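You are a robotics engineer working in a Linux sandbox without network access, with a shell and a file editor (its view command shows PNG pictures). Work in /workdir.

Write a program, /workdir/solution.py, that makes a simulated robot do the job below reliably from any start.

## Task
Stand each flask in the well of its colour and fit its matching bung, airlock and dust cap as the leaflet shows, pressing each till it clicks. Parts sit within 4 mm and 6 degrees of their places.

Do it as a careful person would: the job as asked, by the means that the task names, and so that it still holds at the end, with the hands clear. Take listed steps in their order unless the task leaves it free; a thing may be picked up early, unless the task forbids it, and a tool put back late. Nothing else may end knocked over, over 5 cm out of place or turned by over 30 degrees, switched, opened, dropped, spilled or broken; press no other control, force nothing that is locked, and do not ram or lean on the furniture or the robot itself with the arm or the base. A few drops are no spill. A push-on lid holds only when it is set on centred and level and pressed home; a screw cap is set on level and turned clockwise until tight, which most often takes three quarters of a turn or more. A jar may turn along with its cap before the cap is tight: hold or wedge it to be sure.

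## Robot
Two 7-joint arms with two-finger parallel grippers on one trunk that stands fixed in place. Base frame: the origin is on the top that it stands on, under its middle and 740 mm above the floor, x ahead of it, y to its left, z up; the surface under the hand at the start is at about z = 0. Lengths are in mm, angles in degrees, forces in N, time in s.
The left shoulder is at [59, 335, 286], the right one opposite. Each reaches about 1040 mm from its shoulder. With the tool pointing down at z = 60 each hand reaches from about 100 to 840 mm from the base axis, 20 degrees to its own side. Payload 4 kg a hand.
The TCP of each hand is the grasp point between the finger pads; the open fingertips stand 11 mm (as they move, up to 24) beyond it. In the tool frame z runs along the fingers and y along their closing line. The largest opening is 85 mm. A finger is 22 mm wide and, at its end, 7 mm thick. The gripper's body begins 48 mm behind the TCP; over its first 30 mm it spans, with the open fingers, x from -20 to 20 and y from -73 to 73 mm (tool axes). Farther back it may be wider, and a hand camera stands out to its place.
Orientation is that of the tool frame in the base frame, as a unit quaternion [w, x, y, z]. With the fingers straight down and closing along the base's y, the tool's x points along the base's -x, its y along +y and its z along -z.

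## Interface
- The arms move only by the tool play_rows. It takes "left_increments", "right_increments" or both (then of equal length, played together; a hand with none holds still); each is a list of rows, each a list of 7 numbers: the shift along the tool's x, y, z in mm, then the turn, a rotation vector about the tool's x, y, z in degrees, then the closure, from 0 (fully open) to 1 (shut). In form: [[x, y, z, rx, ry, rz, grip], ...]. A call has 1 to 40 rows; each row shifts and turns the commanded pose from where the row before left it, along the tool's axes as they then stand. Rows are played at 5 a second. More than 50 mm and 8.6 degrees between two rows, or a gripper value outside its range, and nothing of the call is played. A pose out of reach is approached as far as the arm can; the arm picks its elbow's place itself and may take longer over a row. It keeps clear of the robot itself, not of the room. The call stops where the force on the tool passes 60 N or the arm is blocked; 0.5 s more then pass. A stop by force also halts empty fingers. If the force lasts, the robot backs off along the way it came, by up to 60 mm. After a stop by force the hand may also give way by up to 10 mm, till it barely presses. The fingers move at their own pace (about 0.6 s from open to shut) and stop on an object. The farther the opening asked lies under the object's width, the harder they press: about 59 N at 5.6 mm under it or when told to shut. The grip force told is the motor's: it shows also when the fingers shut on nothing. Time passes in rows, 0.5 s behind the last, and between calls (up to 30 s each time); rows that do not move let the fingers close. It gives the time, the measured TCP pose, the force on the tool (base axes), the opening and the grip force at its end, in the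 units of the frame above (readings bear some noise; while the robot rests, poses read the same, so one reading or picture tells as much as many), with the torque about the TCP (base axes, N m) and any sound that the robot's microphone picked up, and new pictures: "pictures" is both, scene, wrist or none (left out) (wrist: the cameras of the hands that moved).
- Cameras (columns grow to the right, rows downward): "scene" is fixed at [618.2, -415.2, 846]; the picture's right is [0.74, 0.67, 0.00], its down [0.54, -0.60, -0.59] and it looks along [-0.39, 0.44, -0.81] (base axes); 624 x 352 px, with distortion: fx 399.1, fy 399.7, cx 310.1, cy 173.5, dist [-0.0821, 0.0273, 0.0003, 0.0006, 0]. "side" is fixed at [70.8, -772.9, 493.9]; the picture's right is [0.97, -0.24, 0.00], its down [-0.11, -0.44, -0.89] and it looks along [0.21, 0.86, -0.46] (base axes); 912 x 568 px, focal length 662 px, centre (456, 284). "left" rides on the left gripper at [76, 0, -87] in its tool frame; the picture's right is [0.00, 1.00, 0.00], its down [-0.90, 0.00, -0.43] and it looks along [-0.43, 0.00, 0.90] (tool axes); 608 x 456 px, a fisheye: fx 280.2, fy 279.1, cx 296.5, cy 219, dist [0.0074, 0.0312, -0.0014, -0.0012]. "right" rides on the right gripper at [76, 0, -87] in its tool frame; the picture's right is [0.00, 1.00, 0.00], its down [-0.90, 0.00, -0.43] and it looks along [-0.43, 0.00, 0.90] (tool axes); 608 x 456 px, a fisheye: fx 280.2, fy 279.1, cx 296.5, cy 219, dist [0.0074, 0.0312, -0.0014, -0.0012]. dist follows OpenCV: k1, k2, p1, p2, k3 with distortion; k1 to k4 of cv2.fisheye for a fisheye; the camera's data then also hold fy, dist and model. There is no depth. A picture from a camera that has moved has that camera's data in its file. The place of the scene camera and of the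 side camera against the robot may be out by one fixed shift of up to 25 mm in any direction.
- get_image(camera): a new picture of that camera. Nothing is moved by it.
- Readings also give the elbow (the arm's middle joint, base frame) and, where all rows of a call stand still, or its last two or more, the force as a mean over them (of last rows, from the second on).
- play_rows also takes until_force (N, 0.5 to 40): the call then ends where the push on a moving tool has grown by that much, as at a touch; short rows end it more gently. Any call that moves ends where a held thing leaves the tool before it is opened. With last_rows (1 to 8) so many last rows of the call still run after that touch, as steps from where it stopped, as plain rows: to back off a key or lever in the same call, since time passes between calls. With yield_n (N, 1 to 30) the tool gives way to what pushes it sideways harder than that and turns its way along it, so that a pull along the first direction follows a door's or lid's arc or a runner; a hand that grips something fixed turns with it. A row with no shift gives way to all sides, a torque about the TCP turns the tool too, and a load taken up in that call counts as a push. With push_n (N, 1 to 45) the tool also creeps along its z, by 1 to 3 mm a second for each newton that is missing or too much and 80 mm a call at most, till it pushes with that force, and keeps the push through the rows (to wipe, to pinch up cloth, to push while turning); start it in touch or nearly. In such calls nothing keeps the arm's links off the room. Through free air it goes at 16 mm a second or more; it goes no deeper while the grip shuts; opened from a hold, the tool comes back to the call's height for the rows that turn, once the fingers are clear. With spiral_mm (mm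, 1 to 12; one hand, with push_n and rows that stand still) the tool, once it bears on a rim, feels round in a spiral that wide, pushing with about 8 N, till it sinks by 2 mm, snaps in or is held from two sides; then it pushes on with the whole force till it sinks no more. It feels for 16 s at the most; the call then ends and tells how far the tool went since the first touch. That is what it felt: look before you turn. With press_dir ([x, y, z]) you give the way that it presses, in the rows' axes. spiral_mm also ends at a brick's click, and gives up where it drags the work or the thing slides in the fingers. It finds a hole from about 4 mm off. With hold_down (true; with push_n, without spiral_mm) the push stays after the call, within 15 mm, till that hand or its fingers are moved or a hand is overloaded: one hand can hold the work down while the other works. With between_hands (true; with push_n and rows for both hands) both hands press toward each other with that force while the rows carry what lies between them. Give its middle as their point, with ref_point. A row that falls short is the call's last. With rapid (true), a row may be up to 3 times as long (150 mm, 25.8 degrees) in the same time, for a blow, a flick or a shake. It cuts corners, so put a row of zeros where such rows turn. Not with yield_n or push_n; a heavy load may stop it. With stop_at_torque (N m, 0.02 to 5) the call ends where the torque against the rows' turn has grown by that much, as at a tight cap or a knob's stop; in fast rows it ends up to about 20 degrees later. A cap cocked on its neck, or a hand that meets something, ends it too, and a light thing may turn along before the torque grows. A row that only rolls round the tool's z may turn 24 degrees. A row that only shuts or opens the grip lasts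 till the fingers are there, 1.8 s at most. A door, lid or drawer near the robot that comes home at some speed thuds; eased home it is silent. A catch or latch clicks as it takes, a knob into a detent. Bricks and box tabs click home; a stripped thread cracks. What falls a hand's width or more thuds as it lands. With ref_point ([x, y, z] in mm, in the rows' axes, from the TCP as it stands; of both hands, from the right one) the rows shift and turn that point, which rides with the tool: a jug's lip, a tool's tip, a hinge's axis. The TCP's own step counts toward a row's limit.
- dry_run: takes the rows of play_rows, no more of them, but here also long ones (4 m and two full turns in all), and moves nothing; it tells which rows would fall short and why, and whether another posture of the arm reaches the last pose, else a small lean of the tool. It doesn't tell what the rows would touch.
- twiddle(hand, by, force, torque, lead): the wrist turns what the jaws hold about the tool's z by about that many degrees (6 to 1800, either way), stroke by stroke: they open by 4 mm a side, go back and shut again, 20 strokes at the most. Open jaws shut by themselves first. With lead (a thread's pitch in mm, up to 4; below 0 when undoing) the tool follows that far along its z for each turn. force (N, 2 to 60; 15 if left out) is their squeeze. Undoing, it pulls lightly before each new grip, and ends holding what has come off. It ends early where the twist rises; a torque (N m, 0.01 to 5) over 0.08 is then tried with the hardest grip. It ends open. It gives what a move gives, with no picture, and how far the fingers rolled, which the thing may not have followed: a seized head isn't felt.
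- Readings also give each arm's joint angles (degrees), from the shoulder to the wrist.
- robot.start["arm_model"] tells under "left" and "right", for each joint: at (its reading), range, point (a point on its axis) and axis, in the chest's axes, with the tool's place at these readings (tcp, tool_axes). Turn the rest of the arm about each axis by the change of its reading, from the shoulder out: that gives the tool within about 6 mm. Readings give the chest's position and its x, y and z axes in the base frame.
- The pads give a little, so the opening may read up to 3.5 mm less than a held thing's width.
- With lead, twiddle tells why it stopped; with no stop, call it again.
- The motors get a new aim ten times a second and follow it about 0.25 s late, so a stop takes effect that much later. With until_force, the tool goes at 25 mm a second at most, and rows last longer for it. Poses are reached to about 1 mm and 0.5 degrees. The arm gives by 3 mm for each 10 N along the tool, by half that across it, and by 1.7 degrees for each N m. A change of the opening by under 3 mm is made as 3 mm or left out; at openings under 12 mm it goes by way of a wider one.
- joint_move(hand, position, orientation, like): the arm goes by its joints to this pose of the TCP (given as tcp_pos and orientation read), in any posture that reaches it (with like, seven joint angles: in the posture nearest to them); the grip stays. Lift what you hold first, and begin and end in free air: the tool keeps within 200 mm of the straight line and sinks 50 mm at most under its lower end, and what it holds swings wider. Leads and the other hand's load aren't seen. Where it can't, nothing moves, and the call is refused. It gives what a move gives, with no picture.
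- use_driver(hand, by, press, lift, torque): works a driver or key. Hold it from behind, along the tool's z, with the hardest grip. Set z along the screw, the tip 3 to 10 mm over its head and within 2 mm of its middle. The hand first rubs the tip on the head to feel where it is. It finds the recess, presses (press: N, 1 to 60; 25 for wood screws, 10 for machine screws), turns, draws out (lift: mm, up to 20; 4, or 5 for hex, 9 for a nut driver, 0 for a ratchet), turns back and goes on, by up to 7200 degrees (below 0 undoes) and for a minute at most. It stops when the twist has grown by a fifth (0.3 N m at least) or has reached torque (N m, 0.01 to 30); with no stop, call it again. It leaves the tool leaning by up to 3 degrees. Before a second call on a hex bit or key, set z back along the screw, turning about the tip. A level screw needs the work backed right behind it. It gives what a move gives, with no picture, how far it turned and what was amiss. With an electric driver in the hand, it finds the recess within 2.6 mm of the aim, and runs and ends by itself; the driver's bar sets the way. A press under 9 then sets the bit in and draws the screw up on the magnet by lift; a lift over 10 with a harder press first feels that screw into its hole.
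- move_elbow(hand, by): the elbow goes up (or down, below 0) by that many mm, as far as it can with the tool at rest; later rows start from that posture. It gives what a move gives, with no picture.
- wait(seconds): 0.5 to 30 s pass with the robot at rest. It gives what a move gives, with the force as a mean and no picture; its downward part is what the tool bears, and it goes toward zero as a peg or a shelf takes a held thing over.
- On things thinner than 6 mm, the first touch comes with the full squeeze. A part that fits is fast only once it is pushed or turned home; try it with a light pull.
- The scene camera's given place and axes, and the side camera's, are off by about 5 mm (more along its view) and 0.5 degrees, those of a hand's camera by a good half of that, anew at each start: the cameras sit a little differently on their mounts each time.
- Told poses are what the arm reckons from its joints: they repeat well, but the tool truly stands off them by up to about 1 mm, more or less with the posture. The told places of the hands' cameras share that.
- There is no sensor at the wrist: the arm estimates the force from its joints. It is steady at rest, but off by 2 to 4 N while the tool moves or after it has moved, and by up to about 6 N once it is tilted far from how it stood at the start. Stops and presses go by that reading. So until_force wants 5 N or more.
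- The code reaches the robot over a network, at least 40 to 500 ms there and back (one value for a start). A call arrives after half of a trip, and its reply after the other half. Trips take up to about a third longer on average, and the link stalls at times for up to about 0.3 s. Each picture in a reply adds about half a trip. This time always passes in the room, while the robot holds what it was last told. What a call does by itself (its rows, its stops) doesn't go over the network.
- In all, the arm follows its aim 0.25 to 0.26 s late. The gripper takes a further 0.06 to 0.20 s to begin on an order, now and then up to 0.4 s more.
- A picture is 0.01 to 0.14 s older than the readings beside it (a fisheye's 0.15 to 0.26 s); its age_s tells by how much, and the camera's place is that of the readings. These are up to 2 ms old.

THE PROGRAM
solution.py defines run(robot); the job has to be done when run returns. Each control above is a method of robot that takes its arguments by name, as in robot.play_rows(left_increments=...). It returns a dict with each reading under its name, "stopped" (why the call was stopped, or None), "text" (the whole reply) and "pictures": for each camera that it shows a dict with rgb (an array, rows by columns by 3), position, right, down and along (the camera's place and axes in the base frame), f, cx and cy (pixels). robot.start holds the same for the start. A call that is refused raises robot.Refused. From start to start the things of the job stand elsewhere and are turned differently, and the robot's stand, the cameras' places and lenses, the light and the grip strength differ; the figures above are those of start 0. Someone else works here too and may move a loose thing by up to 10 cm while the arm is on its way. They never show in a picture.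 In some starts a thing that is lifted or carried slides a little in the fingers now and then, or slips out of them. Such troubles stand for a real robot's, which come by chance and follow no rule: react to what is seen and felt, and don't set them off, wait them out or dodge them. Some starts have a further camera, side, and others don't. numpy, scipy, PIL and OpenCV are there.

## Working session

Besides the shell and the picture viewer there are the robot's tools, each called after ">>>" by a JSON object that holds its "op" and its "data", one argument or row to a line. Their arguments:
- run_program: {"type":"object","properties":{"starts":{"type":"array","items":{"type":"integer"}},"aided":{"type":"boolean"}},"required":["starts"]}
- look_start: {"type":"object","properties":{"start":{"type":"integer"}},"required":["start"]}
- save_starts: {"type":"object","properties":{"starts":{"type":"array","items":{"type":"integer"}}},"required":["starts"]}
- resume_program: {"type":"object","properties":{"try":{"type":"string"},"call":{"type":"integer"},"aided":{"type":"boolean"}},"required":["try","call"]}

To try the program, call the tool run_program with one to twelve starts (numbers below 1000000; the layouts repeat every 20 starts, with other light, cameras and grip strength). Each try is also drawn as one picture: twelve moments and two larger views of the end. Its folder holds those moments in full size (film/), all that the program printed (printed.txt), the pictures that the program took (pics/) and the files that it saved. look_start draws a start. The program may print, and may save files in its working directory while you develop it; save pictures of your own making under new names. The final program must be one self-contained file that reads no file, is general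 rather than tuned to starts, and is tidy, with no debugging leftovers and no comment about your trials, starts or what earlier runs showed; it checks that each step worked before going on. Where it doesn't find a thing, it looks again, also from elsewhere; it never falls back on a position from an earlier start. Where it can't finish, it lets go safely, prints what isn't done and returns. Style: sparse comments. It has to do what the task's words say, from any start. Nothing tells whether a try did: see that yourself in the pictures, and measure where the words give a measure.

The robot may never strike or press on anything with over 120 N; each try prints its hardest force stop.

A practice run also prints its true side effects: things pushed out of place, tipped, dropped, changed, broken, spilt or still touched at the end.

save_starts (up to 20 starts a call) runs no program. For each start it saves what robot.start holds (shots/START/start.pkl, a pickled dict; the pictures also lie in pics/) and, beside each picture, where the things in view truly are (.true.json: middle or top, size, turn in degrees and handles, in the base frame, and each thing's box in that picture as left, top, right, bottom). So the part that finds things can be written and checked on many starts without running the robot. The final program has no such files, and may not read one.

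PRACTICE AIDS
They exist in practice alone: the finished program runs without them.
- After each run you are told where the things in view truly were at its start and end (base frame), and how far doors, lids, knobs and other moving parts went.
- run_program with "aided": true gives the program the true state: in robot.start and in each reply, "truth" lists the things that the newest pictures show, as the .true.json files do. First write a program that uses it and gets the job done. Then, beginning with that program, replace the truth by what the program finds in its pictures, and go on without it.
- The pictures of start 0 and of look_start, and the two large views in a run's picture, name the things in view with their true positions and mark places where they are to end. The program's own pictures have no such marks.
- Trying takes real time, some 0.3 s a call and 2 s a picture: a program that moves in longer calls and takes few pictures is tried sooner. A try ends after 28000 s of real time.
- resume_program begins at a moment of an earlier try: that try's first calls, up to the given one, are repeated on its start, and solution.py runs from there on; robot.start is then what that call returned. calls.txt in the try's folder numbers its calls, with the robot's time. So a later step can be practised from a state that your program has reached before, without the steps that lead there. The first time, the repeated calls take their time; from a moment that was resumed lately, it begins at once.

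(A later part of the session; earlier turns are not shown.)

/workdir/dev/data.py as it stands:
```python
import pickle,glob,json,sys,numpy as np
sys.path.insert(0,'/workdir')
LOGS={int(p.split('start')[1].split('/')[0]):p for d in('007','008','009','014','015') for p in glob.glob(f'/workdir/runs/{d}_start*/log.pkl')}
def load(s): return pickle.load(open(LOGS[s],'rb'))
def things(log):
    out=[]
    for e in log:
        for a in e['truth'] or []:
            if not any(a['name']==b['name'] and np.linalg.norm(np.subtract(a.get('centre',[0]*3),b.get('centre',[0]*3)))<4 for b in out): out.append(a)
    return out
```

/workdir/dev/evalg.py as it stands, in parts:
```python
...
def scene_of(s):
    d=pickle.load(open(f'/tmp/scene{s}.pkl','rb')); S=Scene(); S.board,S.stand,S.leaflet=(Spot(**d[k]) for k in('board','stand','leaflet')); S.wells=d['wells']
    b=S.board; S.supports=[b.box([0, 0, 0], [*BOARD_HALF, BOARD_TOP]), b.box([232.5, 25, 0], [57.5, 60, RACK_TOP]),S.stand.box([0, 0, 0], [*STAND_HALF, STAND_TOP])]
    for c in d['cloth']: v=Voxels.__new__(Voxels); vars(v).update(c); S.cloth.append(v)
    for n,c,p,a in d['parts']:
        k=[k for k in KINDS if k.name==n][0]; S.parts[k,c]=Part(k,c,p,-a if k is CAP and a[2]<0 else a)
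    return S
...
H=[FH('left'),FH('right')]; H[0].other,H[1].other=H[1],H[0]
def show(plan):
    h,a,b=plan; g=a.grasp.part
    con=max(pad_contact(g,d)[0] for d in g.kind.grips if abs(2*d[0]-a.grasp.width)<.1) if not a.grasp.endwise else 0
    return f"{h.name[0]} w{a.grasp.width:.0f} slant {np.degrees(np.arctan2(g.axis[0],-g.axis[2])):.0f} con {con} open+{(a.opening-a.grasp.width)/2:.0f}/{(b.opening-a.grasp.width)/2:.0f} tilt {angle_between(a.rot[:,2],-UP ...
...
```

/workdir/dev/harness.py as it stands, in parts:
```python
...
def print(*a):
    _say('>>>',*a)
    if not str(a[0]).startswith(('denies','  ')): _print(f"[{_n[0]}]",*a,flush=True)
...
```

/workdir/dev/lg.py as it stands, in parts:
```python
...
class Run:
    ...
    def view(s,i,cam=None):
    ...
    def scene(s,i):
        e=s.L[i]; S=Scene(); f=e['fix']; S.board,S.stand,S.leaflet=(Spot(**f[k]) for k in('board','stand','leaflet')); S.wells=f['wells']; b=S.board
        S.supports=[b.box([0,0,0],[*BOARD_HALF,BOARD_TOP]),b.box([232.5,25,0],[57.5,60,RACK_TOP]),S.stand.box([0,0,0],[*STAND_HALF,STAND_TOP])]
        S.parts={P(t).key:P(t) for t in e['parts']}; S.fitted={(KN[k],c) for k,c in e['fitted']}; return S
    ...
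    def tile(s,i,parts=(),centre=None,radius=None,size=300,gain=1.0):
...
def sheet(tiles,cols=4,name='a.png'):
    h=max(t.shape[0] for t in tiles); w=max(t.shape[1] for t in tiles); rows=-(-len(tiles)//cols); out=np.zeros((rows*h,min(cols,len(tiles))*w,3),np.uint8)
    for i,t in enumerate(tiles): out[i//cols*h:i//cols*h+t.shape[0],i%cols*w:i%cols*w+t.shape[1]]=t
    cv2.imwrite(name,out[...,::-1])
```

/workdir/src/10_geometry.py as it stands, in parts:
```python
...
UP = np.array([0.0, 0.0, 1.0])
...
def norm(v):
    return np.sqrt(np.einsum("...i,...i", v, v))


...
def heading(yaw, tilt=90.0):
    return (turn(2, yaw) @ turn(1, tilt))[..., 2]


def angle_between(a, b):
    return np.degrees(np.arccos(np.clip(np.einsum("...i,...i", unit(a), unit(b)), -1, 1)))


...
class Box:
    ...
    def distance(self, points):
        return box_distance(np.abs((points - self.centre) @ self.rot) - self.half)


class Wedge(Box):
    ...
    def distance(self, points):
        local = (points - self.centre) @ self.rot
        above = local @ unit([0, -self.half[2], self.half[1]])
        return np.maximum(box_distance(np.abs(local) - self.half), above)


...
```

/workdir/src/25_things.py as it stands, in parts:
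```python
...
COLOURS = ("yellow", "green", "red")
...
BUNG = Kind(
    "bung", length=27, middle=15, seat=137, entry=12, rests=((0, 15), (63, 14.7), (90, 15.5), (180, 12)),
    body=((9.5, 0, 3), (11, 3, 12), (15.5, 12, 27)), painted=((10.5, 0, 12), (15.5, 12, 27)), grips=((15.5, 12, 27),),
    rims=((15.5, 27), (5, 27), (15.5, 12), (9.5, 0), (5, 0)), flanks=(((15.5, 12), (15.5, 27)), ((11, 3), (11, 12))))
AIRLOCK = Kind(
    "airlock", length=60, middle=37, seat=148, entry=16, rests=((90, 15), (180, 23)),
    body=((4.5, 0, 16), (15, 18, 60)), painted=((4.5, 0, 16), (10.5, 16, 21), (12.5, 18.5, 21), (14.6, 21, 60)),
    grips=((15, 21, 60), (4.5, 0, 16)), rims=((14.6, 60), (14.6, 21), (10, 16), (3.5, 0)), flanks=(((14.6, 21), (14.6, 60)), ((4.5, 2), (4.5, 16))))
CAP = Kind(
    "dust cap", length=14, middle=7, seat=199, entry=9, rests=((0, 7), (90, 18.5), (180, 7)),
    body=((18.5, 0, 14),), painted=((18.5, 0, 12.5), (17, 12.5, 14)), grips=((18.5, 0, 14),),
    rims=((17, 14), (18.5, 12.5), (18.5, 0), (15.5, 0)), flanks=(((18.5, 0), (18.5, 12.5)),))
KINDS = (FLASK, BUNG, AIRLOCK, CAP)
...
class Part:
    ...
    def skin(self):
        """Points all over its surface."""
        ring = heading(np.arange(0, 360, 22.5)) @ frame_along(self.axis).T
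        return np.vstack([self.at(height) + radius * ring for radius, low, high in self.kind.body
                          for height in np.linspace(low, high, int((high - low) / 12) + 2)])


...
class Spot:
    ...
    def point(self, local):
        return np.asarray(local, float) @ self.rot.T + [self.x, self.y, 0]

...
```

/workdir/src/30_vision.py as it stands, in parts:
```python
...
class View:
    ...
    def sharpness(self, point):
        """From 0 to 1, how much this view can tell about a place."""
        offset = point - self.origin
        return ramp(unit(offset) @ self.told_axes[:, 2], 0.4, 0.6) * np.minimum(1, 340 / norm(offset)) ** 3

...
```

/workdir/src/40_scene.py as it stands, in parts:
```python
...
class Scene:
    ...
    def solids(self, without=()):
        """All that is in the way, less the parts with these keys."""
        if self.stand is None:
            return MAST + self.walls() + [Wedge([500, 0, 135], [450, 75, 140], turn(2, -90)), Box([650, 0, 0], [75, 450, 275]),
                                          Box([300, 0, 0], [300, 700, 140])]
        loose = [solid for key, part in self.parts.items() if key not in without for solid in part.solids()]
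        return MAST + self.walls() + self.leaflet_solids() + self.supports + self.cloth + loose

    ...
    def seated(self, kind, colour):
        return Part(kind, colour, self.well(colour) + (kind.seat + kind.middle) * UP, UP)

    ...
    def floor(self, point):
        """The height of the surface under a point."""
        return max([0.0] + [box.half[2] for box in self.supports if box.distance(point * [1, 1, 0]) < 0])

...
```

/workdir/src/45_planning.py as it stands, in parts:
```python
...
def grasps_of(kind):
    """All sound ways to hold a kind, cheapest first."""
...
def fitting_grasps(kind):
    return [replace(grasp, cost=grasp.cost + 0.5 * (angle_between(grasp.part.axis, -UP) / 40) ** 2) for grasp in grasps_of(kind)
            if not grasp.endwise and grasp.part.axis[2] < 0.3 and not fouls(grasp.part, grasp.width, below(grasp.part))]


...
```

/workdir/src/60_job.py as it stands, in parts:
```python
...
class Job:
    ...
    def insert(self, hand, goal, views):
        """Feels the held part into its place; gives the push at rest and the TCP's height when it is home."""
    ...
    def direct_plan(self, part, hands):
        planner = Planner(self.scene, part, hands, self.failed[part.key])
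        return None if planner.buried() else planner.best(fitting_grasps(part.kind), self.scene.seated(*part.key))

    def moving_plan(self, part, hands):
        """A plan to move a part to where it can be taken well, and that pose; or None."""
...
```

```bash
cd /workdir && cat dev/harness.py dev/lg.py dev/flip.py; ls dev
```

```text
# ---- dev harness (never part of the final file)
import pickle as _pk, time as _tm, zlib as _zl
DEBUG=True
_LOG=[]; _T0=_tm.time(); _last={}
def _dump(): _pk.dump(_LOG,open('log.pkl','wb'))
def _wrap(cls,name,before=None,after=None):
    f=getattr(cls,name)
    def g(self,*a,**k):
        if before: before(self,*a,**k)
        r=f(self,*a,**k)
        if after: after(self,r,*a,**k)
        return r
    setattr(cls,name,g)
_n=[0]
def _call(self,r,control,**k):
    _n[0]+=1; _last['t']=self.reply.get('time_s')
    if control=='get_image': _last['truth']=(r.get('truth') or [])+(_last.get('truth') or [] if _last.get('img')==_n[0]-1 else []); _last['img']=_n[0]
    elif r.get('heard') and r['heard']!='snap' or r['stopped'] and 'until_force' not in k: _say('   !',control,r.get('heard'),(r['stopped'] or '')[:110])
_wrap(Link,'call',after=_call)
_F=open('dbg.txt','w'); _print=print
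def _say(*a): _print(f"[{_n[0]} {_last.get('t',0):.0f}s]",*a,file=_F,flush=True)
def print(*a):
    _say('>>>',*a)
    if not str(a[0]).startswith(('denies','  ')): _print(f"[{_n[0]}]",*a,flush=True)
def _pt(p): return None if p is None else (p.kind.name,p.colour,p.centre,p.axis)
def _look(self,v):
    pic=dict(v.picture); pic['rgb']=cv2.imencode('.png',pic['rgb'])[1]; S=_last['job'].scene
    _LOG.append(dict(n=_n[0],tag=_last.get('tag'),cam=self.name,pic=pic,truth=_last.get('truth'),r={k:v for k,v in self.link.reply.items() if k not in('pictures','truth','arm_model')},
        mount=self.camera.mount.copy(),gain=self.camera.gain.copy(),held=_pt(self.grasp and self.grasp.part),oheld=_pt(self.other.grasp and self.other.grasp.part),parts=[_pt(p) for p in S.parts.values()],fitted=[(k.name,c) for k,c in S.fitted],
        fix=S.stand and dict(board=vars(S.board),stand=vars(S.stand),leaflet=vars(S.leaflet),wells=S.wells)))
    v.n=len(_LOG)-1
_wrap(Hand,'look',after=_look)
def _err(p):
    T=[a for a in _last.get('truth') or [] if a['name'].endswith(p.kind.name)]; c=p.at(p.kind.length/2)
    s=f"{np.round(c,1)} t{angle_between(p.axis,UP):.0f}"
    if T: t=min(T,key=lambda a:norm(c-a['centre'])); s+=f" err {np.round(c-t['centre'],1)} t{t['tilt']}"
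    return s
def _tag(t): return lambda self,*a,**k:_last.update(tag=t,job=self)
for _f in('survey','inspect','pick','hover','take_stock','release','all_in_place'): _wrap(Job,_f,before=_tag(_f))
_wrap(Job,'take_stock',after=lambda self,r,*a:(_say('stock',len(self.scene.parts),'cpu %.0f'%_tm.process_time()),_dump()))
_wrap(Job,'inspect',after=lambda self,r,hand,key:_say('inspect',self.scene.parts[key],f'#{len(_LOG)-1}',_err(self.scene.parts[key])))
def _pick(self,hand,st,key,views):
    g=st.grasp.part; _say(f"  pick {hand.name} w{st.grasp.width:.0f} slant {np.degrees(np.arctan2(g.axis[0],-g.axis[2])):.0f} tilt {angle_between(st.rot[:,2],-UP):.0f} open {st.opening:.0f} cost {st.cost:.1f}")
_wrap(Job,'pick',before=_pick)
_wrap(Scene,'refined',after=lambda self,r,views,part:_say('  refined',r and _err(r),r and np.round(r.centre-part.centre,1)))
_wrap(Job,'check_grasp',before=lambda self,hand,views:_last.update(g=hand.grasp.part),
      after=lambda self,r,hand,views:_say(f'  held #{views[0].n} w{hand.opening} f{hand.reading("gripper_force")}',_err(hand.held),'change',np.round(hand.grasp.part.centre-_last['g'].centre,1),'%.1f deg'%angle_between(hand.grasp.part.axis,_last['g'].axis),_truemiss(hand)))
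def _truemiss(hand):
    p=hand.held; T=[a for a in _last.get('truth') or [] if a['name'].endswith('flask')]; S=_last['job'].scene; w=S.seated(FLASK,p.colour).centre
    t=T and min(T,key=lambda a:norm((w-a['centre'])[:2])); return '' if not T or p.kind is FLASK else 'flask at %s'%np.round((t['centre']-w)[:2],1)
_wrap(Hand,'pose_for',after=lambda self,r,goal:_last.update(home=r[0]))
_wrap(Hand,'lower',after=lambda self,r,*a,**k:self.grasp and (r or a[1]<8) and _say('    lower',r,'to',np.round(self.position-_last['home'],1),'F',self.reading('force')))
_wrap(Hand,'ease',before=lambda self,rest:_last.update(peak=self.push-rest))
_wrap(Hand,'press',after=lambda self,r,*a:_say('    press',r,'peak %.0f'%_last['peak'],'at',np.round(self.position-_last['home'],1),'w',self.opening,self.reading('gripper_force')))
def _hop(self,r,posture,*a):
    d=np.abs(self.posture-posture).max()
    if d>10: _say('    posture off',np.round(posture),np.round(self.posture))
_wrap(Hand,'hop',after=_hop)
_c0=Link.call
def _c1(self,control,**k):
    try: return _c0(self,control,**k)
    except Refusal as e:
        _say('   refused',str(e)[:260],np.round(k.get('like',0)),np.round(k.get('position',0))); raise
Link.call=_c1
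_wrap(Arm,'route',before=lambda *a:_last.update(rt=_tm.process_time()),after=lambda self,r,a,b,*x:(r is None or len(r)>3 or _tm.process_time()-_last['rt']>1) and _say('   route',r and len(r),'%.1fs'%(_tm.process_time()-_last['rt']),np.round(a),np.round(b)))
_wrap(Job,'set_down',before=lambda self,hand,goal,*a:_say('  set down',goal,np.round(goal.centre),np.round(goal.axis,2)))
_wrap(Job,'finish',before=lambda self:_dump(),after=lambda self,r:print('end real %.0f cpu %.0f'%(_tm.time()-_T0,_tm.process_time())))
_run=run
def run(robot):
    try: _run(robot)
    finally: _dump()
"""Helpers on a run's log: from lg import *; R=Run('016_start26')"""
import glob,pickle,numpy as np,cv2,os,sys
os.chdir('/workdir')
exec(''.join(open(f).read() for f in sorted(glob.glob('src/*.py')))); DEBUG=False
exec(open('dev/model0.py').read())
KN={k.name:k for k in KINDS}
def P(t): return None if t is None else Part(KN[t[0]],t[1],t[2],t[3])
class Run:
    def __init__(s,name):
        s.L=pickle.load(open(glob.glob(f'runs/{name}*/log.pkl')[0],'rb')); s.arms={h:Arm(MODEL0[h],np.array([0.1,0.1,285.9])) for h in('left','right')}
    def img(s,i): return cv2.imdecode(s.L[i]['pic']['rgb'],1)
    def pose(s,i,h=None):
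        e=s.L[i]; h=h or e['cam']; return np.array(e['r'][h+'_tcp_pos']),Rotation.from_quat(np.roll(e['r'][h+'_orientation'],-1)).as_matrix()
    def view(s,i,cam=None):
        e=s.L[i]; c=cam or Camera()
        if cam is None: c.mount=e['mount']; c.gain=e['gain']
        pic=dict(e['pic']); pic['rgb']=s.img(i); h=e['cam']; o='left' if h=='right' else 'right'; r=e['r']
        f=[]
        for n in('left','right'):
            p,rot=s.pose(i,n); w=r[n+'_opening']; f+=[Box(p+rot@[0,sd*(w/2+7),fingertip_reach(w)-22],[11.5,7,22.5],rot) for sd in(-1,1)]
        b=tool_balls(round(r[o+'_opening']))
        return View(c,pic,s.arms[o].column+s.arms[o].solids(np.array(r[o+'_joint angles']),b[b[:,3]>5])+s.arms[h].column,f)
    def scene(s,i):
        e=s.L[i]; S=Scene(); f=e['fix']; S.board,S.stand,S.leaflet=(Spot(**f[k]) for k in('board','stand','leaflet')); S.wells=f['wells']; b=S.board
        S.supports=[b.box([0,0,0],[*BOARD_HALF,BOARD_TOP]),b.box([232.5,25,0],[57.5,60,RACK_TOP]),S.stand.box([0,0,0],[*STAND_HALF,STAND_TOP])]
        S.parts={P(t).key:P(t) for t in e['parts']}; S.fitted={(KN[k],c) for k,c in e['fitted']}; return S
    def held(s,i):
        e=s.L[i]; h=P(e['held']); o=P(e.get('oheld'))
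        return h.moved(*s.pose(i)) if h else o and o.moved(*s.pose(i,'left' if e['cam']=='right' else 'right'))
    def tile(s,i,parts=(),centre=None,radius=None,size=300,gain=1.0):
        v=s.view(i); im=np.clip(s.img(i)*gain,0,255).astype(np.uint8)
        if centre is None: x0,y0,k=0,0,size/456; W=int(608*k)
        else:
            u,w=v.project(np.array([centre],float)); r=radius*280/norm(centre-v.origin); k=size/(2*r); x0,y0=u[0]-r,w[0]-r; W=size
        im=cv2.warpAffine(im,np.array([[k,0,-x0*k],[0,k,-y0*k]],float),(W,size),flags=cv2.INTER_CUBIC if k>1 else cv2.INTER_AREA)
        for p in parts:
            pts=wires(v,p,[])[0]
            if len(pts):
                for a,b in zip(*v.project(pts)): cv2.circle(im,(int((a-x0)*k),int((b-y0)*k)),1,(0,255,255),-1)
        cv2.putText(im,str(i),(3,14),0,0.5,(255,255,255),1); return im
def sheet(tiles,cols=4,name='a.png'):
    h=max(t.shape[0] for t in tiles); w=max(t.shape[1] for t in tiles); rows=-(-len(tiles)//cols); out=np.zeros((rows*h,min(cols,len(tiles))*w,3),np.uint8)
    for i,t in enumerate(tiles): out[i//cols*h:i//cols*h+t.shape[0],i%cols*w:i%cols*w+t.shape[1]]=t
    cv2.imwrite(name,out[...,::-1])

def _turn_to(job,key,tilt,last=None):
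    S=job.scene; hand=job.hands[int(S.parts[key].centre[1]<0)]
    before=S.parts[key]; views=job.inspect(hand,key); part=S.parts[key]
    if part.kind is CAP and part.axis@before.axis<0: part=S.parts[key]=part.reversed()
    P=Planner(S,part,job.hands); h=dict(part.kind.rests)[tilt]
    spots=[]
    for b in S.berths(part):
        if not any(norm(b.centre[:2]-s)<1 for s in spots): spots.append(b.centre[:2])
    for s in spots:
        for yaw in ((0,180,90,270,45,135,225,315) if tilt%180 else (0,)):
            berth=replace(part,centre=np.array([*s,S.floor(np.array([*s,0]))+h]),axis=heading(yaw,tilt))
            plan=P.best(grasps_of(part.kind),berth)
            if plan:
                hand,take,place=plan; job.pick(hand,take,key,views); job.set_down(hand,berth,place); return
    print('no plan',part,tilt)
def _work(job):
    job.take_stock(None)
    for key,tilts in (((CAP,'red'),(90,180)),((CAP,'green'),(90,180)),((CAP,'yellow'),(90,180)),((BUNG,'red'),(90,180)),((AIRLOCK,'green'),(180,))):
        try:
            for t in tilts: _turn_to(job,key,t)
            job.inspect(job.hands[0],key); job.inspect(job.hands[1],key)
        except Setback as e:
            print('setback',e); job.let_go(); job.take_stock(job.scene.parts[key].centre if key in job.scene.parts else None)
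    job.take_stock(None); print([(str(p),p.centre.round().tolist(),round(angle_between(p.axis,UP))) for p in job.scene.parts.values() if p.kind is not FLASK])
Job.work=_work
basic.py
cover.py
crops.py
data.py
e1.py
e2.py
e3.py
e4.py
e5.py
e6.py
e7.py
e8.py
ed.py
evalg.py
evalh.py
evalp.py
exp.py
flip.py
harness.py
kin0.py
lg.py
model0.py
over.py
showlog.py
stats.py
t.py
viz.py
x2.py
```

```bash
cd /workdir && for s in 60 61 66 73; do echo == $s; grep -v "seed\|^\[[0-9]* [0-9]*s\] >>>       " runs/023_start$s/dbg.txt | grep "inspect\|set down\|no plan\|setback\|!\|stock" | cut -c1-170; done
```

```text
== 60
[27 78s] stock 12 cpu 9
[36 105s] inspect red dust cap #13 [ 81.3 -31.8   7.1] t0 err [0.3 1.2 0.1] t0
[50 138s]   set down red dust cap [144. 101.  18.] [1. 0. 0.]
[51 141s]    ! joint_move thud stopped (left hand): the held thing left the tool; the commanded pose is now the measured one
[51 141s] >>> setback the red dust cap left the fingers
[78 223s] stock 12 cpu 21
[82 238s] inspect green dust cap #28 [ 245.2 -206.    16.3] t0 err [0.2 0.  0.3] t0
[88 250s]   set down green dust cap [145.  99.  18.] [1. 0. 0.]
[113 304s] inspect green dust cap #33 [144.5  98.9  18.3] t90 err [-0.5 -0.1 -0.7] t90
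[113 304s] >>> no plan green dust cap 180
[117 313s] inspect green dust cap #35 [145.1  98.7  18.6] t90 err [ 0.1 -0.3 -0.4] t90
[126 332s] inspect green dust cap #37 [144.3  98.8  18.6] t90 err [-0.7 -0.2 -0.4] t90
[133 346s] inspect yellow dust cap #39 [257.2  39.1  15.6] t0 err [ 0.2  0.1 -0.4] t0
[144 372s]   set down yellow dust cap [245. 119.  28.] [1. 0. 0.]
[170 426s] inspect yellow dust cap #44 [244.9 102.3  27.5] t90 err [-0.1  0.3 -0.5] t90
[170 426s] >>> no plan yellow dust cap 180
[174 439s] inspect yellow dust cap #46 [245.1 102.1  27.5] t90 err [ 0.1  0.1 -0.5] t90
[181 452s] inspect yellow dust cap #48 [244.8 102.7  27.8] t90 err [-0.2  0.7 -0.2] t90
[185 457s] inspect red bung #50 [ 190.6 -187.    22.7] t0 err [ 0.6  1.  -0.3] t0
[185 457s] >>> no plan red bung 90
[189 492s] inspect red bung #52 [ 190.5 -187.7   22.4] t0 err [ 0.5  0.3 -0.6] t0
[189 492s] >>> no plan red bung 180
[196 517s] inspect red bung #54 [ 189.8 -188.    22.3] t0 err [-0.2  0.  -0.7] t0
[203 530s] inspect red bung #56 [ 190.3 -187.6   22.5] t0 err [ 0.3  0.4 -0.5] t0
[207 536s] inspect green airlock #58 [ 296.8 -354.5   15.2] t90 err [ 0.8 -0.5  0.2] t90
[219 562s]   set down green airlock [305. 419.  23.] [ 0.  0. -1.]
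[222 573s]    ! joint_move thud stopped (left hand): the held thing left the tool; the commanded pose is now the measured one
[222 573s] >>> setback the green airlock left the fingers
[254 664s] stock 12 cpu 157
[284 766s] stock 12 cpu 165
== 61
[27 85s] stock 12 cpu 11
[35 116s] inspect red dust cap #13 [119.4 -29.7   6.7] t0 err [ 0.4  1.3 -0.3] t0
[43 136s]   set down red dust cap [142.  14.  18.] [-1.  0.  0.]
[71 204s] inspect red dust cap #18 [143.5  21.1  18.6] t90 err [-0.5 -0.9 -0.4] t90
[71 204s] >>> no plan red dust cap 180
[75 217s] inspect red dust cap #20 [143.6  20.9  18.4] t90 err [-0.4 -1.1 -0.6] t90
[83 234s] inspect red dust cap #22 [144.1  22.4  18.3] t90 err [ 0.1  0.4 -0.7] t90
[87 241s] inspect green dust cap #24 [ 180.8 -265.7   15.5] t0 err [ 0.8  0.3 -0.5] t0
[98 272s]   set down green dust cap [ 142. -286.   18.] [1. 0. 0.]
[121 333s] inspect green dust cap #29 [ 142.9 -284.7   18.4] t90 err [0.9 0.3 0.4] t90
[121 333s] >>> no plan green dust cap 180
[129 359s] inspect green dust cap #31 [ 142.2 -286.3   18.6] t90 err [ 0.2 -1.3  0.6] t90
[136 377s] inspect green dust cap #33 [ 142.9 -284.7   18.4] t90 err [0.9 0.3 0.4] t90
[140 385s] inspect yellow dust cap #35 [193.2 -96.2  15.7] t0 err [ 0.2  0.8 -0.3] t0
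[146 400s]   set down yellow dust cap [202. -86.  28.] [1. 0. 0.]
[151 421s] >>> setback the left arm was held up
[152 423s]   set down yellow dust cap [202. -86.  16.] [0. 0. 1.]
[176 487s] stock 12 cpu 37
[186 515s] inspect red bung #44 [211.4 284.2  22.5] t0 err [ 0.4  0.2 -0.5] t0
[192 558s]   set down red bung [142. 294.  16.] [0.71 0.71 0.  ]
[213 613s] inspect red bung #49 [138.8 294.1  15.6] t90 err [-0.2 -0.9 -0.4] t90
[213 613s] >>> no plan red bung 180
[217 622s] inspect red bung #51 [138.8 294.4  15.5] t90 err [-0.2 -0.6 -0.5] t90
[224 642s] inspect red bung #52 [138.8 294.4  15.5] t90 err [-0.2 -0.6 -0.5] t90
[230 654s] inspect green airlock #54 [ 331.  -254.5   39.6] t0 err [ 1.   0.5 -0.4] t0
[230 654s] >>> no plan green airlock 180
[237 684s] inspect green airlock #56 [ 330.4 -254.4   39.7] t0 err [ 0.4  0.6 -0.3] t0
[244 703s] inspect green airlock #58 [ 331.2 -254.6   39.6] t0 err [ 1.2  0.4 -0.4] t0
[278 813s] stock 12 cpu 97
== 66
[27 77s] stock 12 cpu 9
[34 100s] inspect red dust cap #13 [258.5 -68.7  16. ] t180 err [0.5 0.3 0. ] t0
[45 127s]   set down red dust cap [145. 228.  18.] [1. 0. 0.]
[68 187s] inspect red dust cap #18 [145.9 227.3  18.5] t90 err [-0.1 -0.7 -0.5] t90
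[68 187s] >>> no plan red dust cap 180
[72 199s] inspect red dust cap #20 [145.9 227.4  18.4] t90 err [-0.1 -0.6 -0.6] t90
[81 217s] inspect red dust cap #22 [145.9 227.9  18.8] t90 err [-0.1 -0.1 -0.2] t90
[87 226s] inspect green dust cap #24 [ 240.  -270.6   16.4] t0 err [-0.  -0.6  0.4] t0
[99 253s]   set down green dust cap [ 145. -292.   18.] [1. 0. 0.]
[119 301s] inspect green dust cap #29 [ 144.  -293.7   18.6] t90 err [-1.   0.3 -0.4] t90
[119 301s] >>> no plan green dust cap 180
[127 324s] inspect green dust cap #31 [ 145.1 -294.2   18.5] t90 err [ 0.1 -0.2 -0.5] t90
[134 339s] inspect green dust cap #33 [ 143.9 -293.5   18.5] t90 err [-1.1  0.5 -0.5] t90
[139 347s] inspect yellow dust cap #35 [127.2 -83.4   7.1] t0 err [ 0.2 -0.4  0.1] t0
[146 362s]   set down yellow dust cap [205. -52.  28.] [1. 0. 0.]
[176 427s] inspect yellow dust cap #40 [205.7 -44.1  27.7] t90 err [ 0.7 -0.1 -0.3] t90
[176 427s] >>> no plan yellow dust cap 180
[183 449s] inspect yellow dust cap #42 [205.6 -44.7  27.5] t90 err [ 0.6 -0.7 -0.5] t90
[190 462s] inspect yellow dust cap #44 [205.1 -44.1  27.6] t90 err [ 0.1 -0.1 -0.4] t90
[197 475s] inspect red bung #46 [158.8  58.5  13.9] t63 err [ 0.8 -0.5 -0.1] t63
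[207 498s]   set down red bung [205.  68.  24.] [1. 0. 0.]
[228 540s] inspect red bung #51 [202.9  67.2  24.1] t90 err [ 0.9 -0.8  0.1] t90
[228 540s] >>> no plan red bung 180
[232 553s] inspect red bung #53 [202.2  68.   24. ] t90 err [ 0.2  0.  -0. ] t90
[240 571s] inspect red bung #55 [202.7  67.6  24.3] t90 err [ 0.7 -0.4  0.3] t90
[244 578s] inspect green airlock #57 [ 418.1 -295.5   24. ] t90 err [ 0.1 -0.5  0. ] t91
[256 603s]   set down green airlock [ 465. -352.   23.] [ 0.  0. -1.]
[272 636s] inspect green airlock #62 [ 465.5 -352.5   30.2] t180 err [0.5 0.5 0.2] t180
[280 657s] inspect green airlock #64 [ 465.9 -353.    30.1] t180 err [0.9 0.  0.1] t180
[306 740s] stock 12 cpu 72
== 73
[27 75s] stock 12 cpu 10
[34 98s] inspect red dust cap #13 [235.2 -34.   16.4] t0 err [0.2 0.  0.4] t0
[40 110s]   set down red dust cap [204. -70.  28.] [1. 0. 0.]
[62 158s] inspect red dust cap #18 [205.3 -72.4  27.8] t90 err [ 0.3 -0.4 -0.2] t90
[62 158s] >>> no plan red dust cap 180
[69 181s] inspect red dust cap #20 [205.4 -73.   27.6] t90 err [ 0.4 -1.  -0.4] t90
[76 194s] inspect red dust cap #22 [205.4 -72.6  28. ] t90 err [ 0.4 -0.6  0. ] t90
[80 200s] inspect green dust cap #24 [ 216.9 -240.5   16.1] t0 err [-0.1 -0.5  0.1] t0
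[87 224s]   set down green dust cap [ 144. -290.   18.] [1. 0. 0.]
[109 278s] inspect green dust cap #29 [ 143.3 -289.8   18.6] t90 err [-0.7  0.2 -0.4] t90
[109 278s] >>> no plan green dust cap 180
[116 300s] inspect green dust cap #31 [ 143.3 -290.4   18.7] t90 err [-0.7 -0.4 -0.3] t90
[123 314s] inspect green dust cap #33 [ 143.4 -290.1   18.8] t90 err [-0.6 -0.1 -0.2] t90
[131 330s] inspect yellow dust cap #36 [ 169.4 -171.7   14.9] t22 err [0.4 0.3 0.9] t25
[137 343s]   set down yellow dust cap [144. 270.  18.] [1. 0. 0.]
[156 385s] inspect yellow dust cap #41 [144.8 257.   18.7] t90 err [ 0.8 -1.  -0.3] t90
[156 385s] >>> no plan yellow dust cap 180
[160 396s] inspect yellow dust cap #43 [144.5 257.1  18.5] t90 err [ 0.5 -0.9 -0.5] t90
[170 418s] inspect yellow dust cap #45 [144.2 257.7  19. ] t90 err [ 0.2 -0.3 -0. ] t90
[180 439s] inspect red bung #47 [208.3  38.6  22.3] t0 err [ 0.3 -0.4 -0.7] t0
[180 439s] >>> no plan red bung 90
[184 473s] inspect red bung #49 [208.2  38.4  22.4] t0 err [ 0.2 -0.6 -0.6] t0
[184 473s] >>> no plan red bung 180
[188 491s] inspect red bung #51 [208.5  38.4  22.4] t0 err [ 0.5 -0.6 -0.6] t0
[195 506s] inspect red bung #53 [207.8  39.2  23.1] t0 err [-0.2  0.2  0.1] t0
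[199 514s] inspect green airlock #55 [ 247.5 -367.9   15. ] t90 err [0.5 0.1 0. ] t90
[205 527s]   set down green airlock [164. 370.  23.] [ 0.  0. -1.]
[227 575s] inspect green airlock #60 [166.1 369.5  29.8] t180
[235 591s] inspect green airlock #62 [165.9 370.   30.2] t180
[263 673s] stock 12 cpu 175
```

```bash
cd /workdir && cat > dev/t.py <<'E'
from lg import *
T=[]
for name,idx,col in (('023_start66',(12,13,17,18,19,20,21,22),'red'),('023_start66',(23,24,28,29,30,31,32,33),'green'),('023_start66',(34,35,39,40,41,42,43,44),'yellow')):
    R=Run(name)
    for i in idx:
        p=R.scene(i).parts[CAP,col]
        T.append(R.tile(i,[],p.centre,30,190,1.1))
sheet(T,8)
E
cd dev && OMP_NUM_THREADS=1 python3 t.py
```

```text
(no output)
```

View /workdir/a.png

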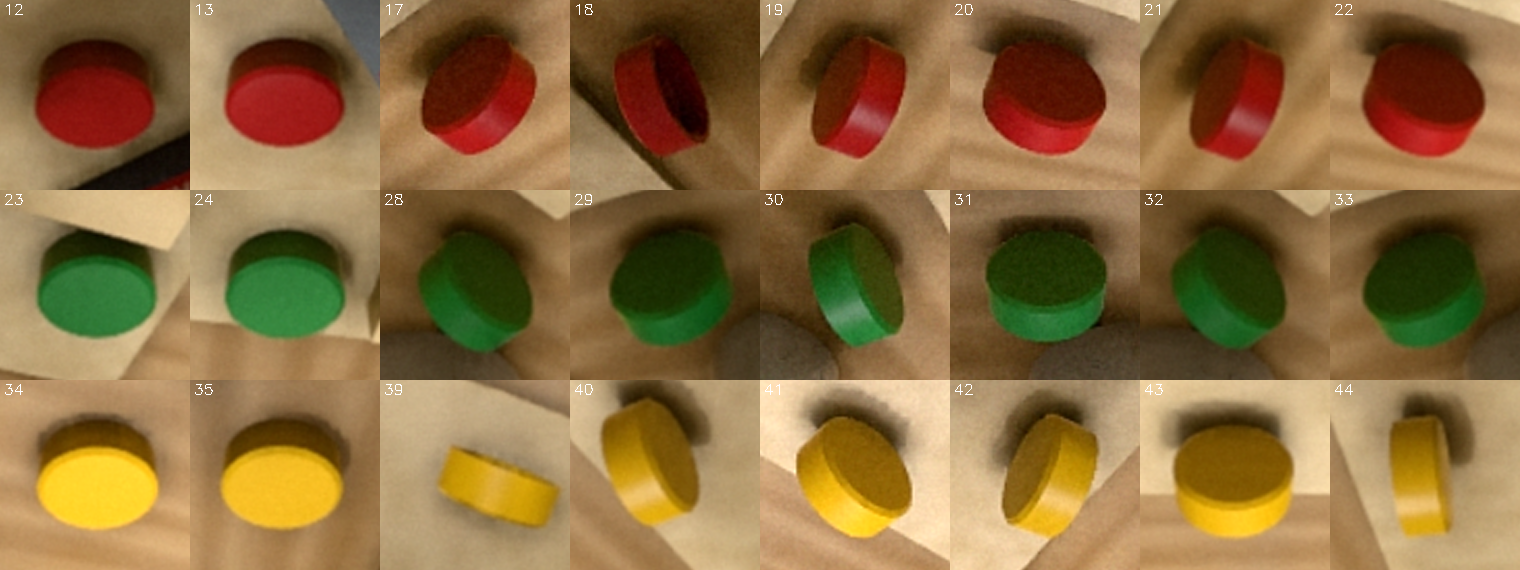

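```bash
cd /workdir && cat > dev/t.py <<'E'
from lg import *
R=Run('023_start60')
T=[]
for i,e in enumerate(R.L):
    for a in e['truth'] or []:
        if 'cap' in a['name'] and abs(a['centre'][1]+418)<30 and i>14:
            v=R.view(i); c=np.array(a['centre'],float)
            if v.sharpness(c)>0.3:
                print(i,a['name'],a['centre'],a.get('tilt'),round(norm(c-v.origin))); T.append(R.tile(i,[],c,30,190,1.1)); break
sheet(T[:16],8)
E
cd dev && OMP_NUM_THREADS=1 python3 t.py
```

```text
22 dust cap [199.0, -418.0, 7.0] 0 377
23 dust cap [199.0, -418.0, 7.0] 0 360
27 dust cap [199.0, -418.0, 7.0] 0 366
28 dust cap [199.0, -418.0, 7.0] 0 271
29 dust cap [199.0, -418.0, 7.0] 0 304
49 dust cap [199.0, -418.0, 7.0] 0 354
50 dust cap [199.0, -418.0, 7.0] 0 376
51 dust cap [199.0, -418.0, 7.0] 0 385
52 dust cap [199.0, -418.0, 7.0] 0 295
53 dust cap [199.0, -418.0, 7.0] 0 330
55 dust cap [199.0, -418.0, 7.0] 0 327
56 dust cap [199.0, -418.0, 7.0] 0 384
57 dust cap [199.0, -418.0, 7.0] 0 311
58 dust cap [199.0, -418.0, 7.0] 0 272
59 dust cap [199.0, -418.0, 7.0] 0 190
61 dust cap [199.0, -418.0, 7.0] 0 406
62 dust cap [199.0, -418.0, 7.0] 0 429
79 dust cap [199.0, -418.0, 7.0] 0 383
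80 dust cap [199.0, -418.0, 7.0] 0 402
```

View /workdir/a.png

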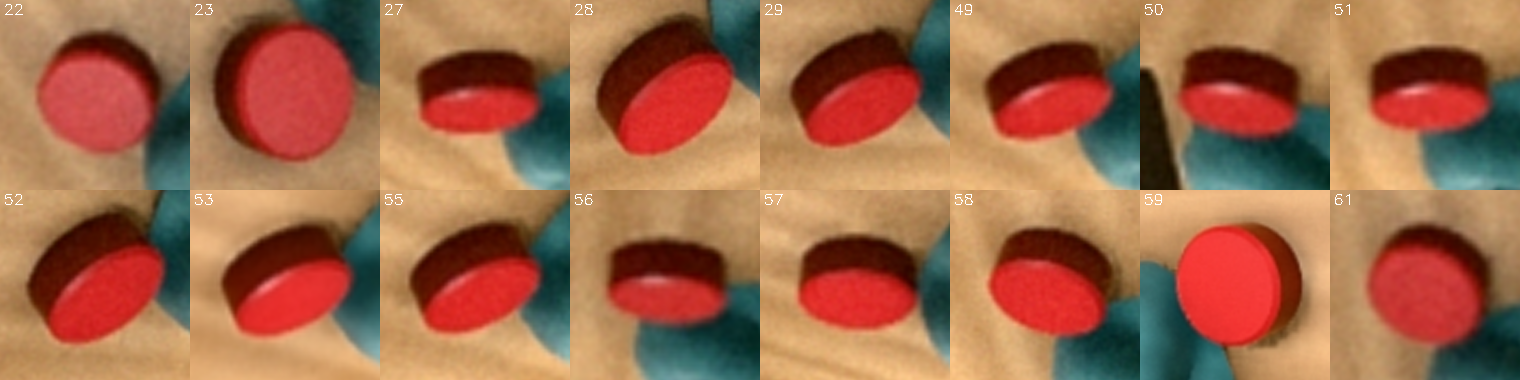

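```bash
cd /workdir && cat dev/evalg.py dev/cover.py dev/ed.py
```

```text
import sys; sys.path.insert(0,'dev')
from evalp import *
def scene_of(s):
    d=pickle.load(open(f'/tmp/scene{s}.pkl','rb')); S=Scene(); S.board,S.stand,S.leaflet=(Spot(**d[k]) for k in('board','stand','leaflet')); S.wells=d['wells']
    b=S.board; S.supports=[b.box([0, 0, 0], [*BOARD_HALF, BOARD_TOP]), b.box([232.5, 25, 0], [57.5, 60, RACK_TOP]),S.stand.box([0, 0, 0], [*STAND_HALF, STAND_TOP])]
    for c in d['cloth']: v=Voxels.__new__(Voxels); vars(v).update(c); S.cloth.append(v)
    for n,c,p,a in d['parts']:
        k=[k for k in KINDS if k.name==n][0]; S.parts[k,c]=Part(k,c,p,-a if k is CAP and a[2]<0 else a)
    return S
class FH:
    def __init__(s,n): s.name=n; s.arm=ARMS[n]; s.posture=s.arm.parked
H=[FH('left'),FH('right')]; H[0].other,H[1].other=H[1],H[0]
def show(plan):
    h,a,b=plan; g=a.grasp.part
    con=max(pad_contact(g,d)[0] for d in g.kind.grips if abs(2*d[0]-a.grasp.width)<.1) if not a.grasp.endwise else 0
    return f"{h.name[0]} w{a.grasp.width:.0f} slant {np.degrees(np.arctan2(g.axis[0],-g.axis[2])):.0f} con {con} open+{(a.opening-a.grasp.width)/2:.0f}/{(b.opening-a.grasp.width)/2:.0f} tilt {angle_between(a.rot[:,2],-UP):.0f}/{angle_between(b.rot[:,2],-UP):.0f} cost {a.grasp.cost:.1f} {a.cost:.1f} {b.cost:.1f} q {np.round(a.posture).astype(int)} {np.round(b.posture).astype(int)}"
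if __name__=='__main__':
    t=time.time(); print([(len(grasps_of(k)),len(fitting_grasps(k))) for k in KINDS],time.time()-t, ARMS['left'].forward(ARMS['left'].parked)[::2])
    for s in [int(a) for a in sys.argv[1:] if a.isdigit()] or range(20,40):
        S=scene_of(s); print('==',s)
        for k in KINDS:
            todo=sorted(COLOURS,key=lambda c:S.parts[k,c].axis[2])
            while todo:
                for c in todo:
                    t=time.time(); P=Planner(S,S.parts[k,c],H); plan=None if P.buried() else P.best(fitting_grasps(k),S.seated(k,c))
                    if plan is None or DEBUG or S.parts[k,c].axis[2]<.99 and k is not AIRLOCK or plan[1].cost+plan[2].cost>19 or time.time()-t>4: print('  ',str(P.part).ljust(15),np.round(P.part.centre).astype(int),'t%.0f'%angle_between(P.part.axis,UP),show(plan) if plan else 'NONE buried=%s'%P.buried(),'%.1fs'%(time.time()-t),flush=True)
                    if plan: break
                todo.remove(c); S.parts[k,c]=S.seated(k,c)
"""share of random tight poses that can be taken: cover.py kindindex count [gap]"""
import sys; sys.path.insert(0,'dev')
from evalg import *
def poses(kind,n,seed=0,gap=False):
    rnd=np.random.default_rng(seed); out=[]
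    while len(out)<n:
        S=scene_of(int(rnd.choice([20,22,23,25,26,27,28,30,31,33,35,36,37,39]))); S.parts={}
        for k in KINDS[:KINDS.index(kind)+1]:
            for c in COLOURS:
                if (k,c)!=(kind,'yellow'): S.parts[k,c]=S.seated(k,c); S.fitted.add((k,c))
        sol=S.solids()
        lean=rnd.random()<.5
        for _ in range(3000):
            xy=S.board.point([rnd.uniform(140,175),rnd.uniform(-30,85),0]) if gap else S.board.point([rnd.uniform(-340,400),rnd.uniform(-300,260),0])
            tilt,h=kind.rests[rnd.integers(len(kind.rests))]
            if tilt==180 : continue
            p=Part(kind,'yellow',xy+(S.floor(xy)+h)*UP,heading(rnd.uniform(0,360),tilt))
            if S.floor(xy)>30: continue
            if lean:
                p=replace(p,axis=heading(rnd.uniform(0,360),np.clip(tilt+rnd.normal()*25,0,180)))
                p=replace(p,centre=xy+(min(S.floor(xy),9)+kind.hang(p.axis[2]))*UP)
                if not S.leans(p): continue
            sk=p.skin(); d=[s.distance(sk).min() for s in sol+H[0].arm.column+H[1].arm.column]
            d2=[x for x,s in zip(d,sol+H[0].arm.column+H[1].arm.column) if s is not S.supports[0]]
            if min(d)>-0.7 and min(d2)<20 and S.floor(xy)<20:
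                S.parts[p.key]=p; out.append((S,p)); break
    return out
if __name__=='__main__':
    kind=KINDS[int(sys.argv[1])]; res=collections.Counter()
    for i,(S,p) in enumerate(poses(kind,int(sys.argv[2]),gap='gap' in sys.argv)):
        t=time.time(); P=Planner(S,p,H); plan=P.best(fitting_grasps(kind),S.seated(*p.key)); r='direct' if plan else 'move' if P.can_take() else 'NONE'
        res[r]+=1
        if r=='NONE': print(i,r,S.board.local(p.centre).round(),p.centre.round(),'yaw %.0f tilt %.0f'%(yaw_of(p.axis),angle_between(p.axis,UP)),'%.1fs'%(time.time()-t),flush=True)
    print(kind.name,dict(res))
def sub(f,a,b,n=1):
    s=open(f).read(); assert s.count(a)>=1,(f,a); open(f,'w').write(s.replace(a,b) if n==0 else s.replace(a,b,n))
def cut(f,a,b,new):
    s=open(f).read(); i=s.index(a); j=s.index(b,i) if b else len(s); open(f,'w').write(s[:i]+new+s[j:])
```

```bash
cd /workdir && cat > dev/turnover.py <<'E'
"""offline: chain of moves that gets an upside-down part fitted"""
import sys; sys.path.insert(0,'dev')
from evalg import *
print([(len(grasps_of(k)),len(fitting_grasps(k))) for k in KINDS])
rnd=np.random.default_rng(1)
for s in (20,25,31):
  for kind in (BUNG,AIRLOCK,CAP):
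    for tilt,h in kind.rests:
        if tilt<80: continue
        S=scene_of(s)
        for k in KINDS[:KINDS.index(kind)]:
            for c in COLOURS: S.parts[k,c]=S.seated(k,c); S.fitted.add((k,c))
        del S.parts[kind,'yellow']
        while True:
            xy=S.board.point([rnd.uniform(-340,400),rnd.uniform(-200,200),0]); p=Part(kind,'yellow',xy+(S.floor(xy)+h)*UP,heading(rnd.uniform(0,360),tilt))
            if S.floor(xy)<20 and min(x.distance(p.skin()).min() for x in S.solids()+H[0].arm.column+H[1].arm.column if x is not S.supports[0])>25: break
        S.parts[p.key]=p
        J=Job.__new__(Job); J.scene=S; J.hands=H; J.failed=collections.defaultdict(list)
        t=time.time(); plan=J.direct_plan(p,H)
        if plan: r='direct '+show(plan)[:60]
        else:
            m=J.moving_plan(p,H); r='NONE' if m is None else 'move t%.0f '%angle_between(m[1].axis,UP)+show(m[0])[:60]+' then '+show(J.direct_plan(m[1],H))[:60]
        print(s,kind.name,tilt,p.centre.round(),r,'%.1fs'%(time.time()-t),flush=True)
E
OMP_NUM_THREADS=1 timeout 550 python3 dev/turnover.py
```

```text
[(1197, 768), (2316, 243), (2431, 891), (2319, 1334)]Traceback (most recent call last):
  File "/workdir/dev/turnover.py", line 18, in <module>
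    J=Job.__new__(Job); J.scene=S; J.hands=H; J.failed=collections.defaultdict(list)
      ^^^
NameError: name 'Job' is not defined
```

```bash
cd /workdir && head -12 dev/evalp.py; sed -i "s|^print(\[(len|exec(open('src/50_hand.py').read()+open('src/60_job.py').read())\nprint([(len|" dev/turnover.py; OMP_NUM_THREADS=1 timeout 550 python3 dev/turnover.py
```

```text
import sys,glob,time; sys.path.insert(0,'dev')
from data import *
DEBUG='-v' in sys.argv
exec(''.join(open(f).read() for f in sorted(glob.glob('src/[1234]*.py'))))
ST=pickle.load(open('shots/0/start.pkl','rb')); ARMS={n:Arm(ST['arm_model'][n],np.array(ST['chest position'])) for n in('left','right')}
def views_of(L):
    C={'left':Camera(),'right':Camera()}; V=[]
    for e in L:
        o='left' if e['cam']=='right' else 'right'
        V.append(View(C[e['cam']],e['pic'],ARMS['left'].column+ARMS['right'].column+ARMS[o].solids(np.array(e['r'][o+'_joint angles']),rough_tool_balls(85)),[]))
    return C,V
def compare(p,T):
[(1197, 768), (2316, 243), (2431, 891), (2319, 1334)]
20 bung 90 [ 230. -304.   16.] direct l w31 slant -75 con 9.0 open+8/8 tilt 21/75 cost 11.6 14.5 1 0.7s
20 bung 180 [405. 378.  12.] move t90 l w31 slant 150 con 7.0 open+8/8 tilt 30/60 cost 10.2 12.6 1 then r w31 slant 60 con 9.5 open+8/8 tilt 30/60 cost 10.7 15.1 19 6.6s
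20 airlock 90 [158.  62.  15.] direct r w30 slant 45 con 20.5 open+8/8 tilt 45/45 cost 6.0 9.8 9.6 0.9s
20 airlock 180 [209. 247.  32.] move t90 r w9 slant -120 con 11.5 open+8/8 tilt 60/30 cost 14.6 22.7  then r w30 slant -75 con 23.0 open+8/8 tilt 15/75 cost 6.6 9.3 12 6.2s
20 dust cap 90 [ 395. -314.   18.] direct l w37 slant 60 con 14.0 open+8/8 tilt 33/60 cost 8.0 12.0 14 1.0s
20 dust cap 180 [169. 193.   7.] NONE 0.7s
25 bung 90 [316. 321.  16.] direct r w31 slant -90 con 8.5 open+8/8 tilt 0/90 cost 12.6 17.0 21 0.4s
25 bung 180 [362. 304.  21.] move t90 l w31 slant -120 con 9.5 open+8/8 tilt 60/30 cost 9.5 15.1 1 then r w31 slant -75 con 9.0 open+8/8 tilt 21/75 cost 11.6 14.5 1 10.9s
25 airlock 90 [433. 241.  24.] direct l w30 slant -45 con 28.5 open+8/8 tilt 47/45 cost 4.9 9.8 8. 0.7s
25 airlock 180 [138. 208.  23.] move t90 r w9 slant -120 con 11.5 open+8/3 tilt 60/33 cost 14.6 22.9  then l w30 slant -30 con 24.0 open+8/8 tilt 60/30 cost 5.2 11.7 7 8.6s
25 dust cap 90 [ 456. -287.   18.] direct l w37 slant -45 con 14.0 open+8/8 tilt 45/45 cost 7.3 11.2 1 0.8s
25 dust cap 180 [108. 147.   7.] move t90 l w37 slant 135 con 9.0 open+8/8 tilt 45/45 cost 10.1 13.6 1 then r w37 slant 45 con 14.0 open+8/8 tilt 45/45 cost 7.3 11.0 13 8.6s
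31 bung 90 [439. -83.  16.] direct r w31 slant 75 con 9.0 open+8/8 tilt 21/75 cost 11.6 14.0 19 0.5s
31 bung 180 [361. 291.  21.] move t90 l w31 slant -120 con 9.5 open+8/3 tilt 60/30 cost 9.5 15.0 2 then r w31 slant -105 con 9.0 open+8/8 tilt 15/105 cost 12.9 15.5 20.4s
31 airlock 90 [ 165. -263.   15.] direct l w30 slant -75 con 22.0 open+8/8 tilt 21/75 cost 6.9 9.8 13 0.9s
31 airlock 180 [374. 432.  23.] move t90 l w9 slant 120 con 11.5 open+8/8 tilt 60/30 cost 14.6 21.8 2 then r w30 slant -75 con 19.0 open+8/8 tilt 21/75 cost 7.2 10.0 1 7.8s
31 dust cap 90 [ 459. -162.   18.] direct r w37 slant 60 con 14.0 open+8/8 tilt 33/60 cost 8.0 11.6 15 0.8s
31 dust cap 180 [ 130. -165.    7.] move t90 r w37 slant 150 con 8.5 open+8/8 tilt 30/60 cost 10.1 14.0 1 then r w37 slant -75 con 14.0 open+8/8 tilt 15/75 cost 8.4 11.2 1 6.7s
```

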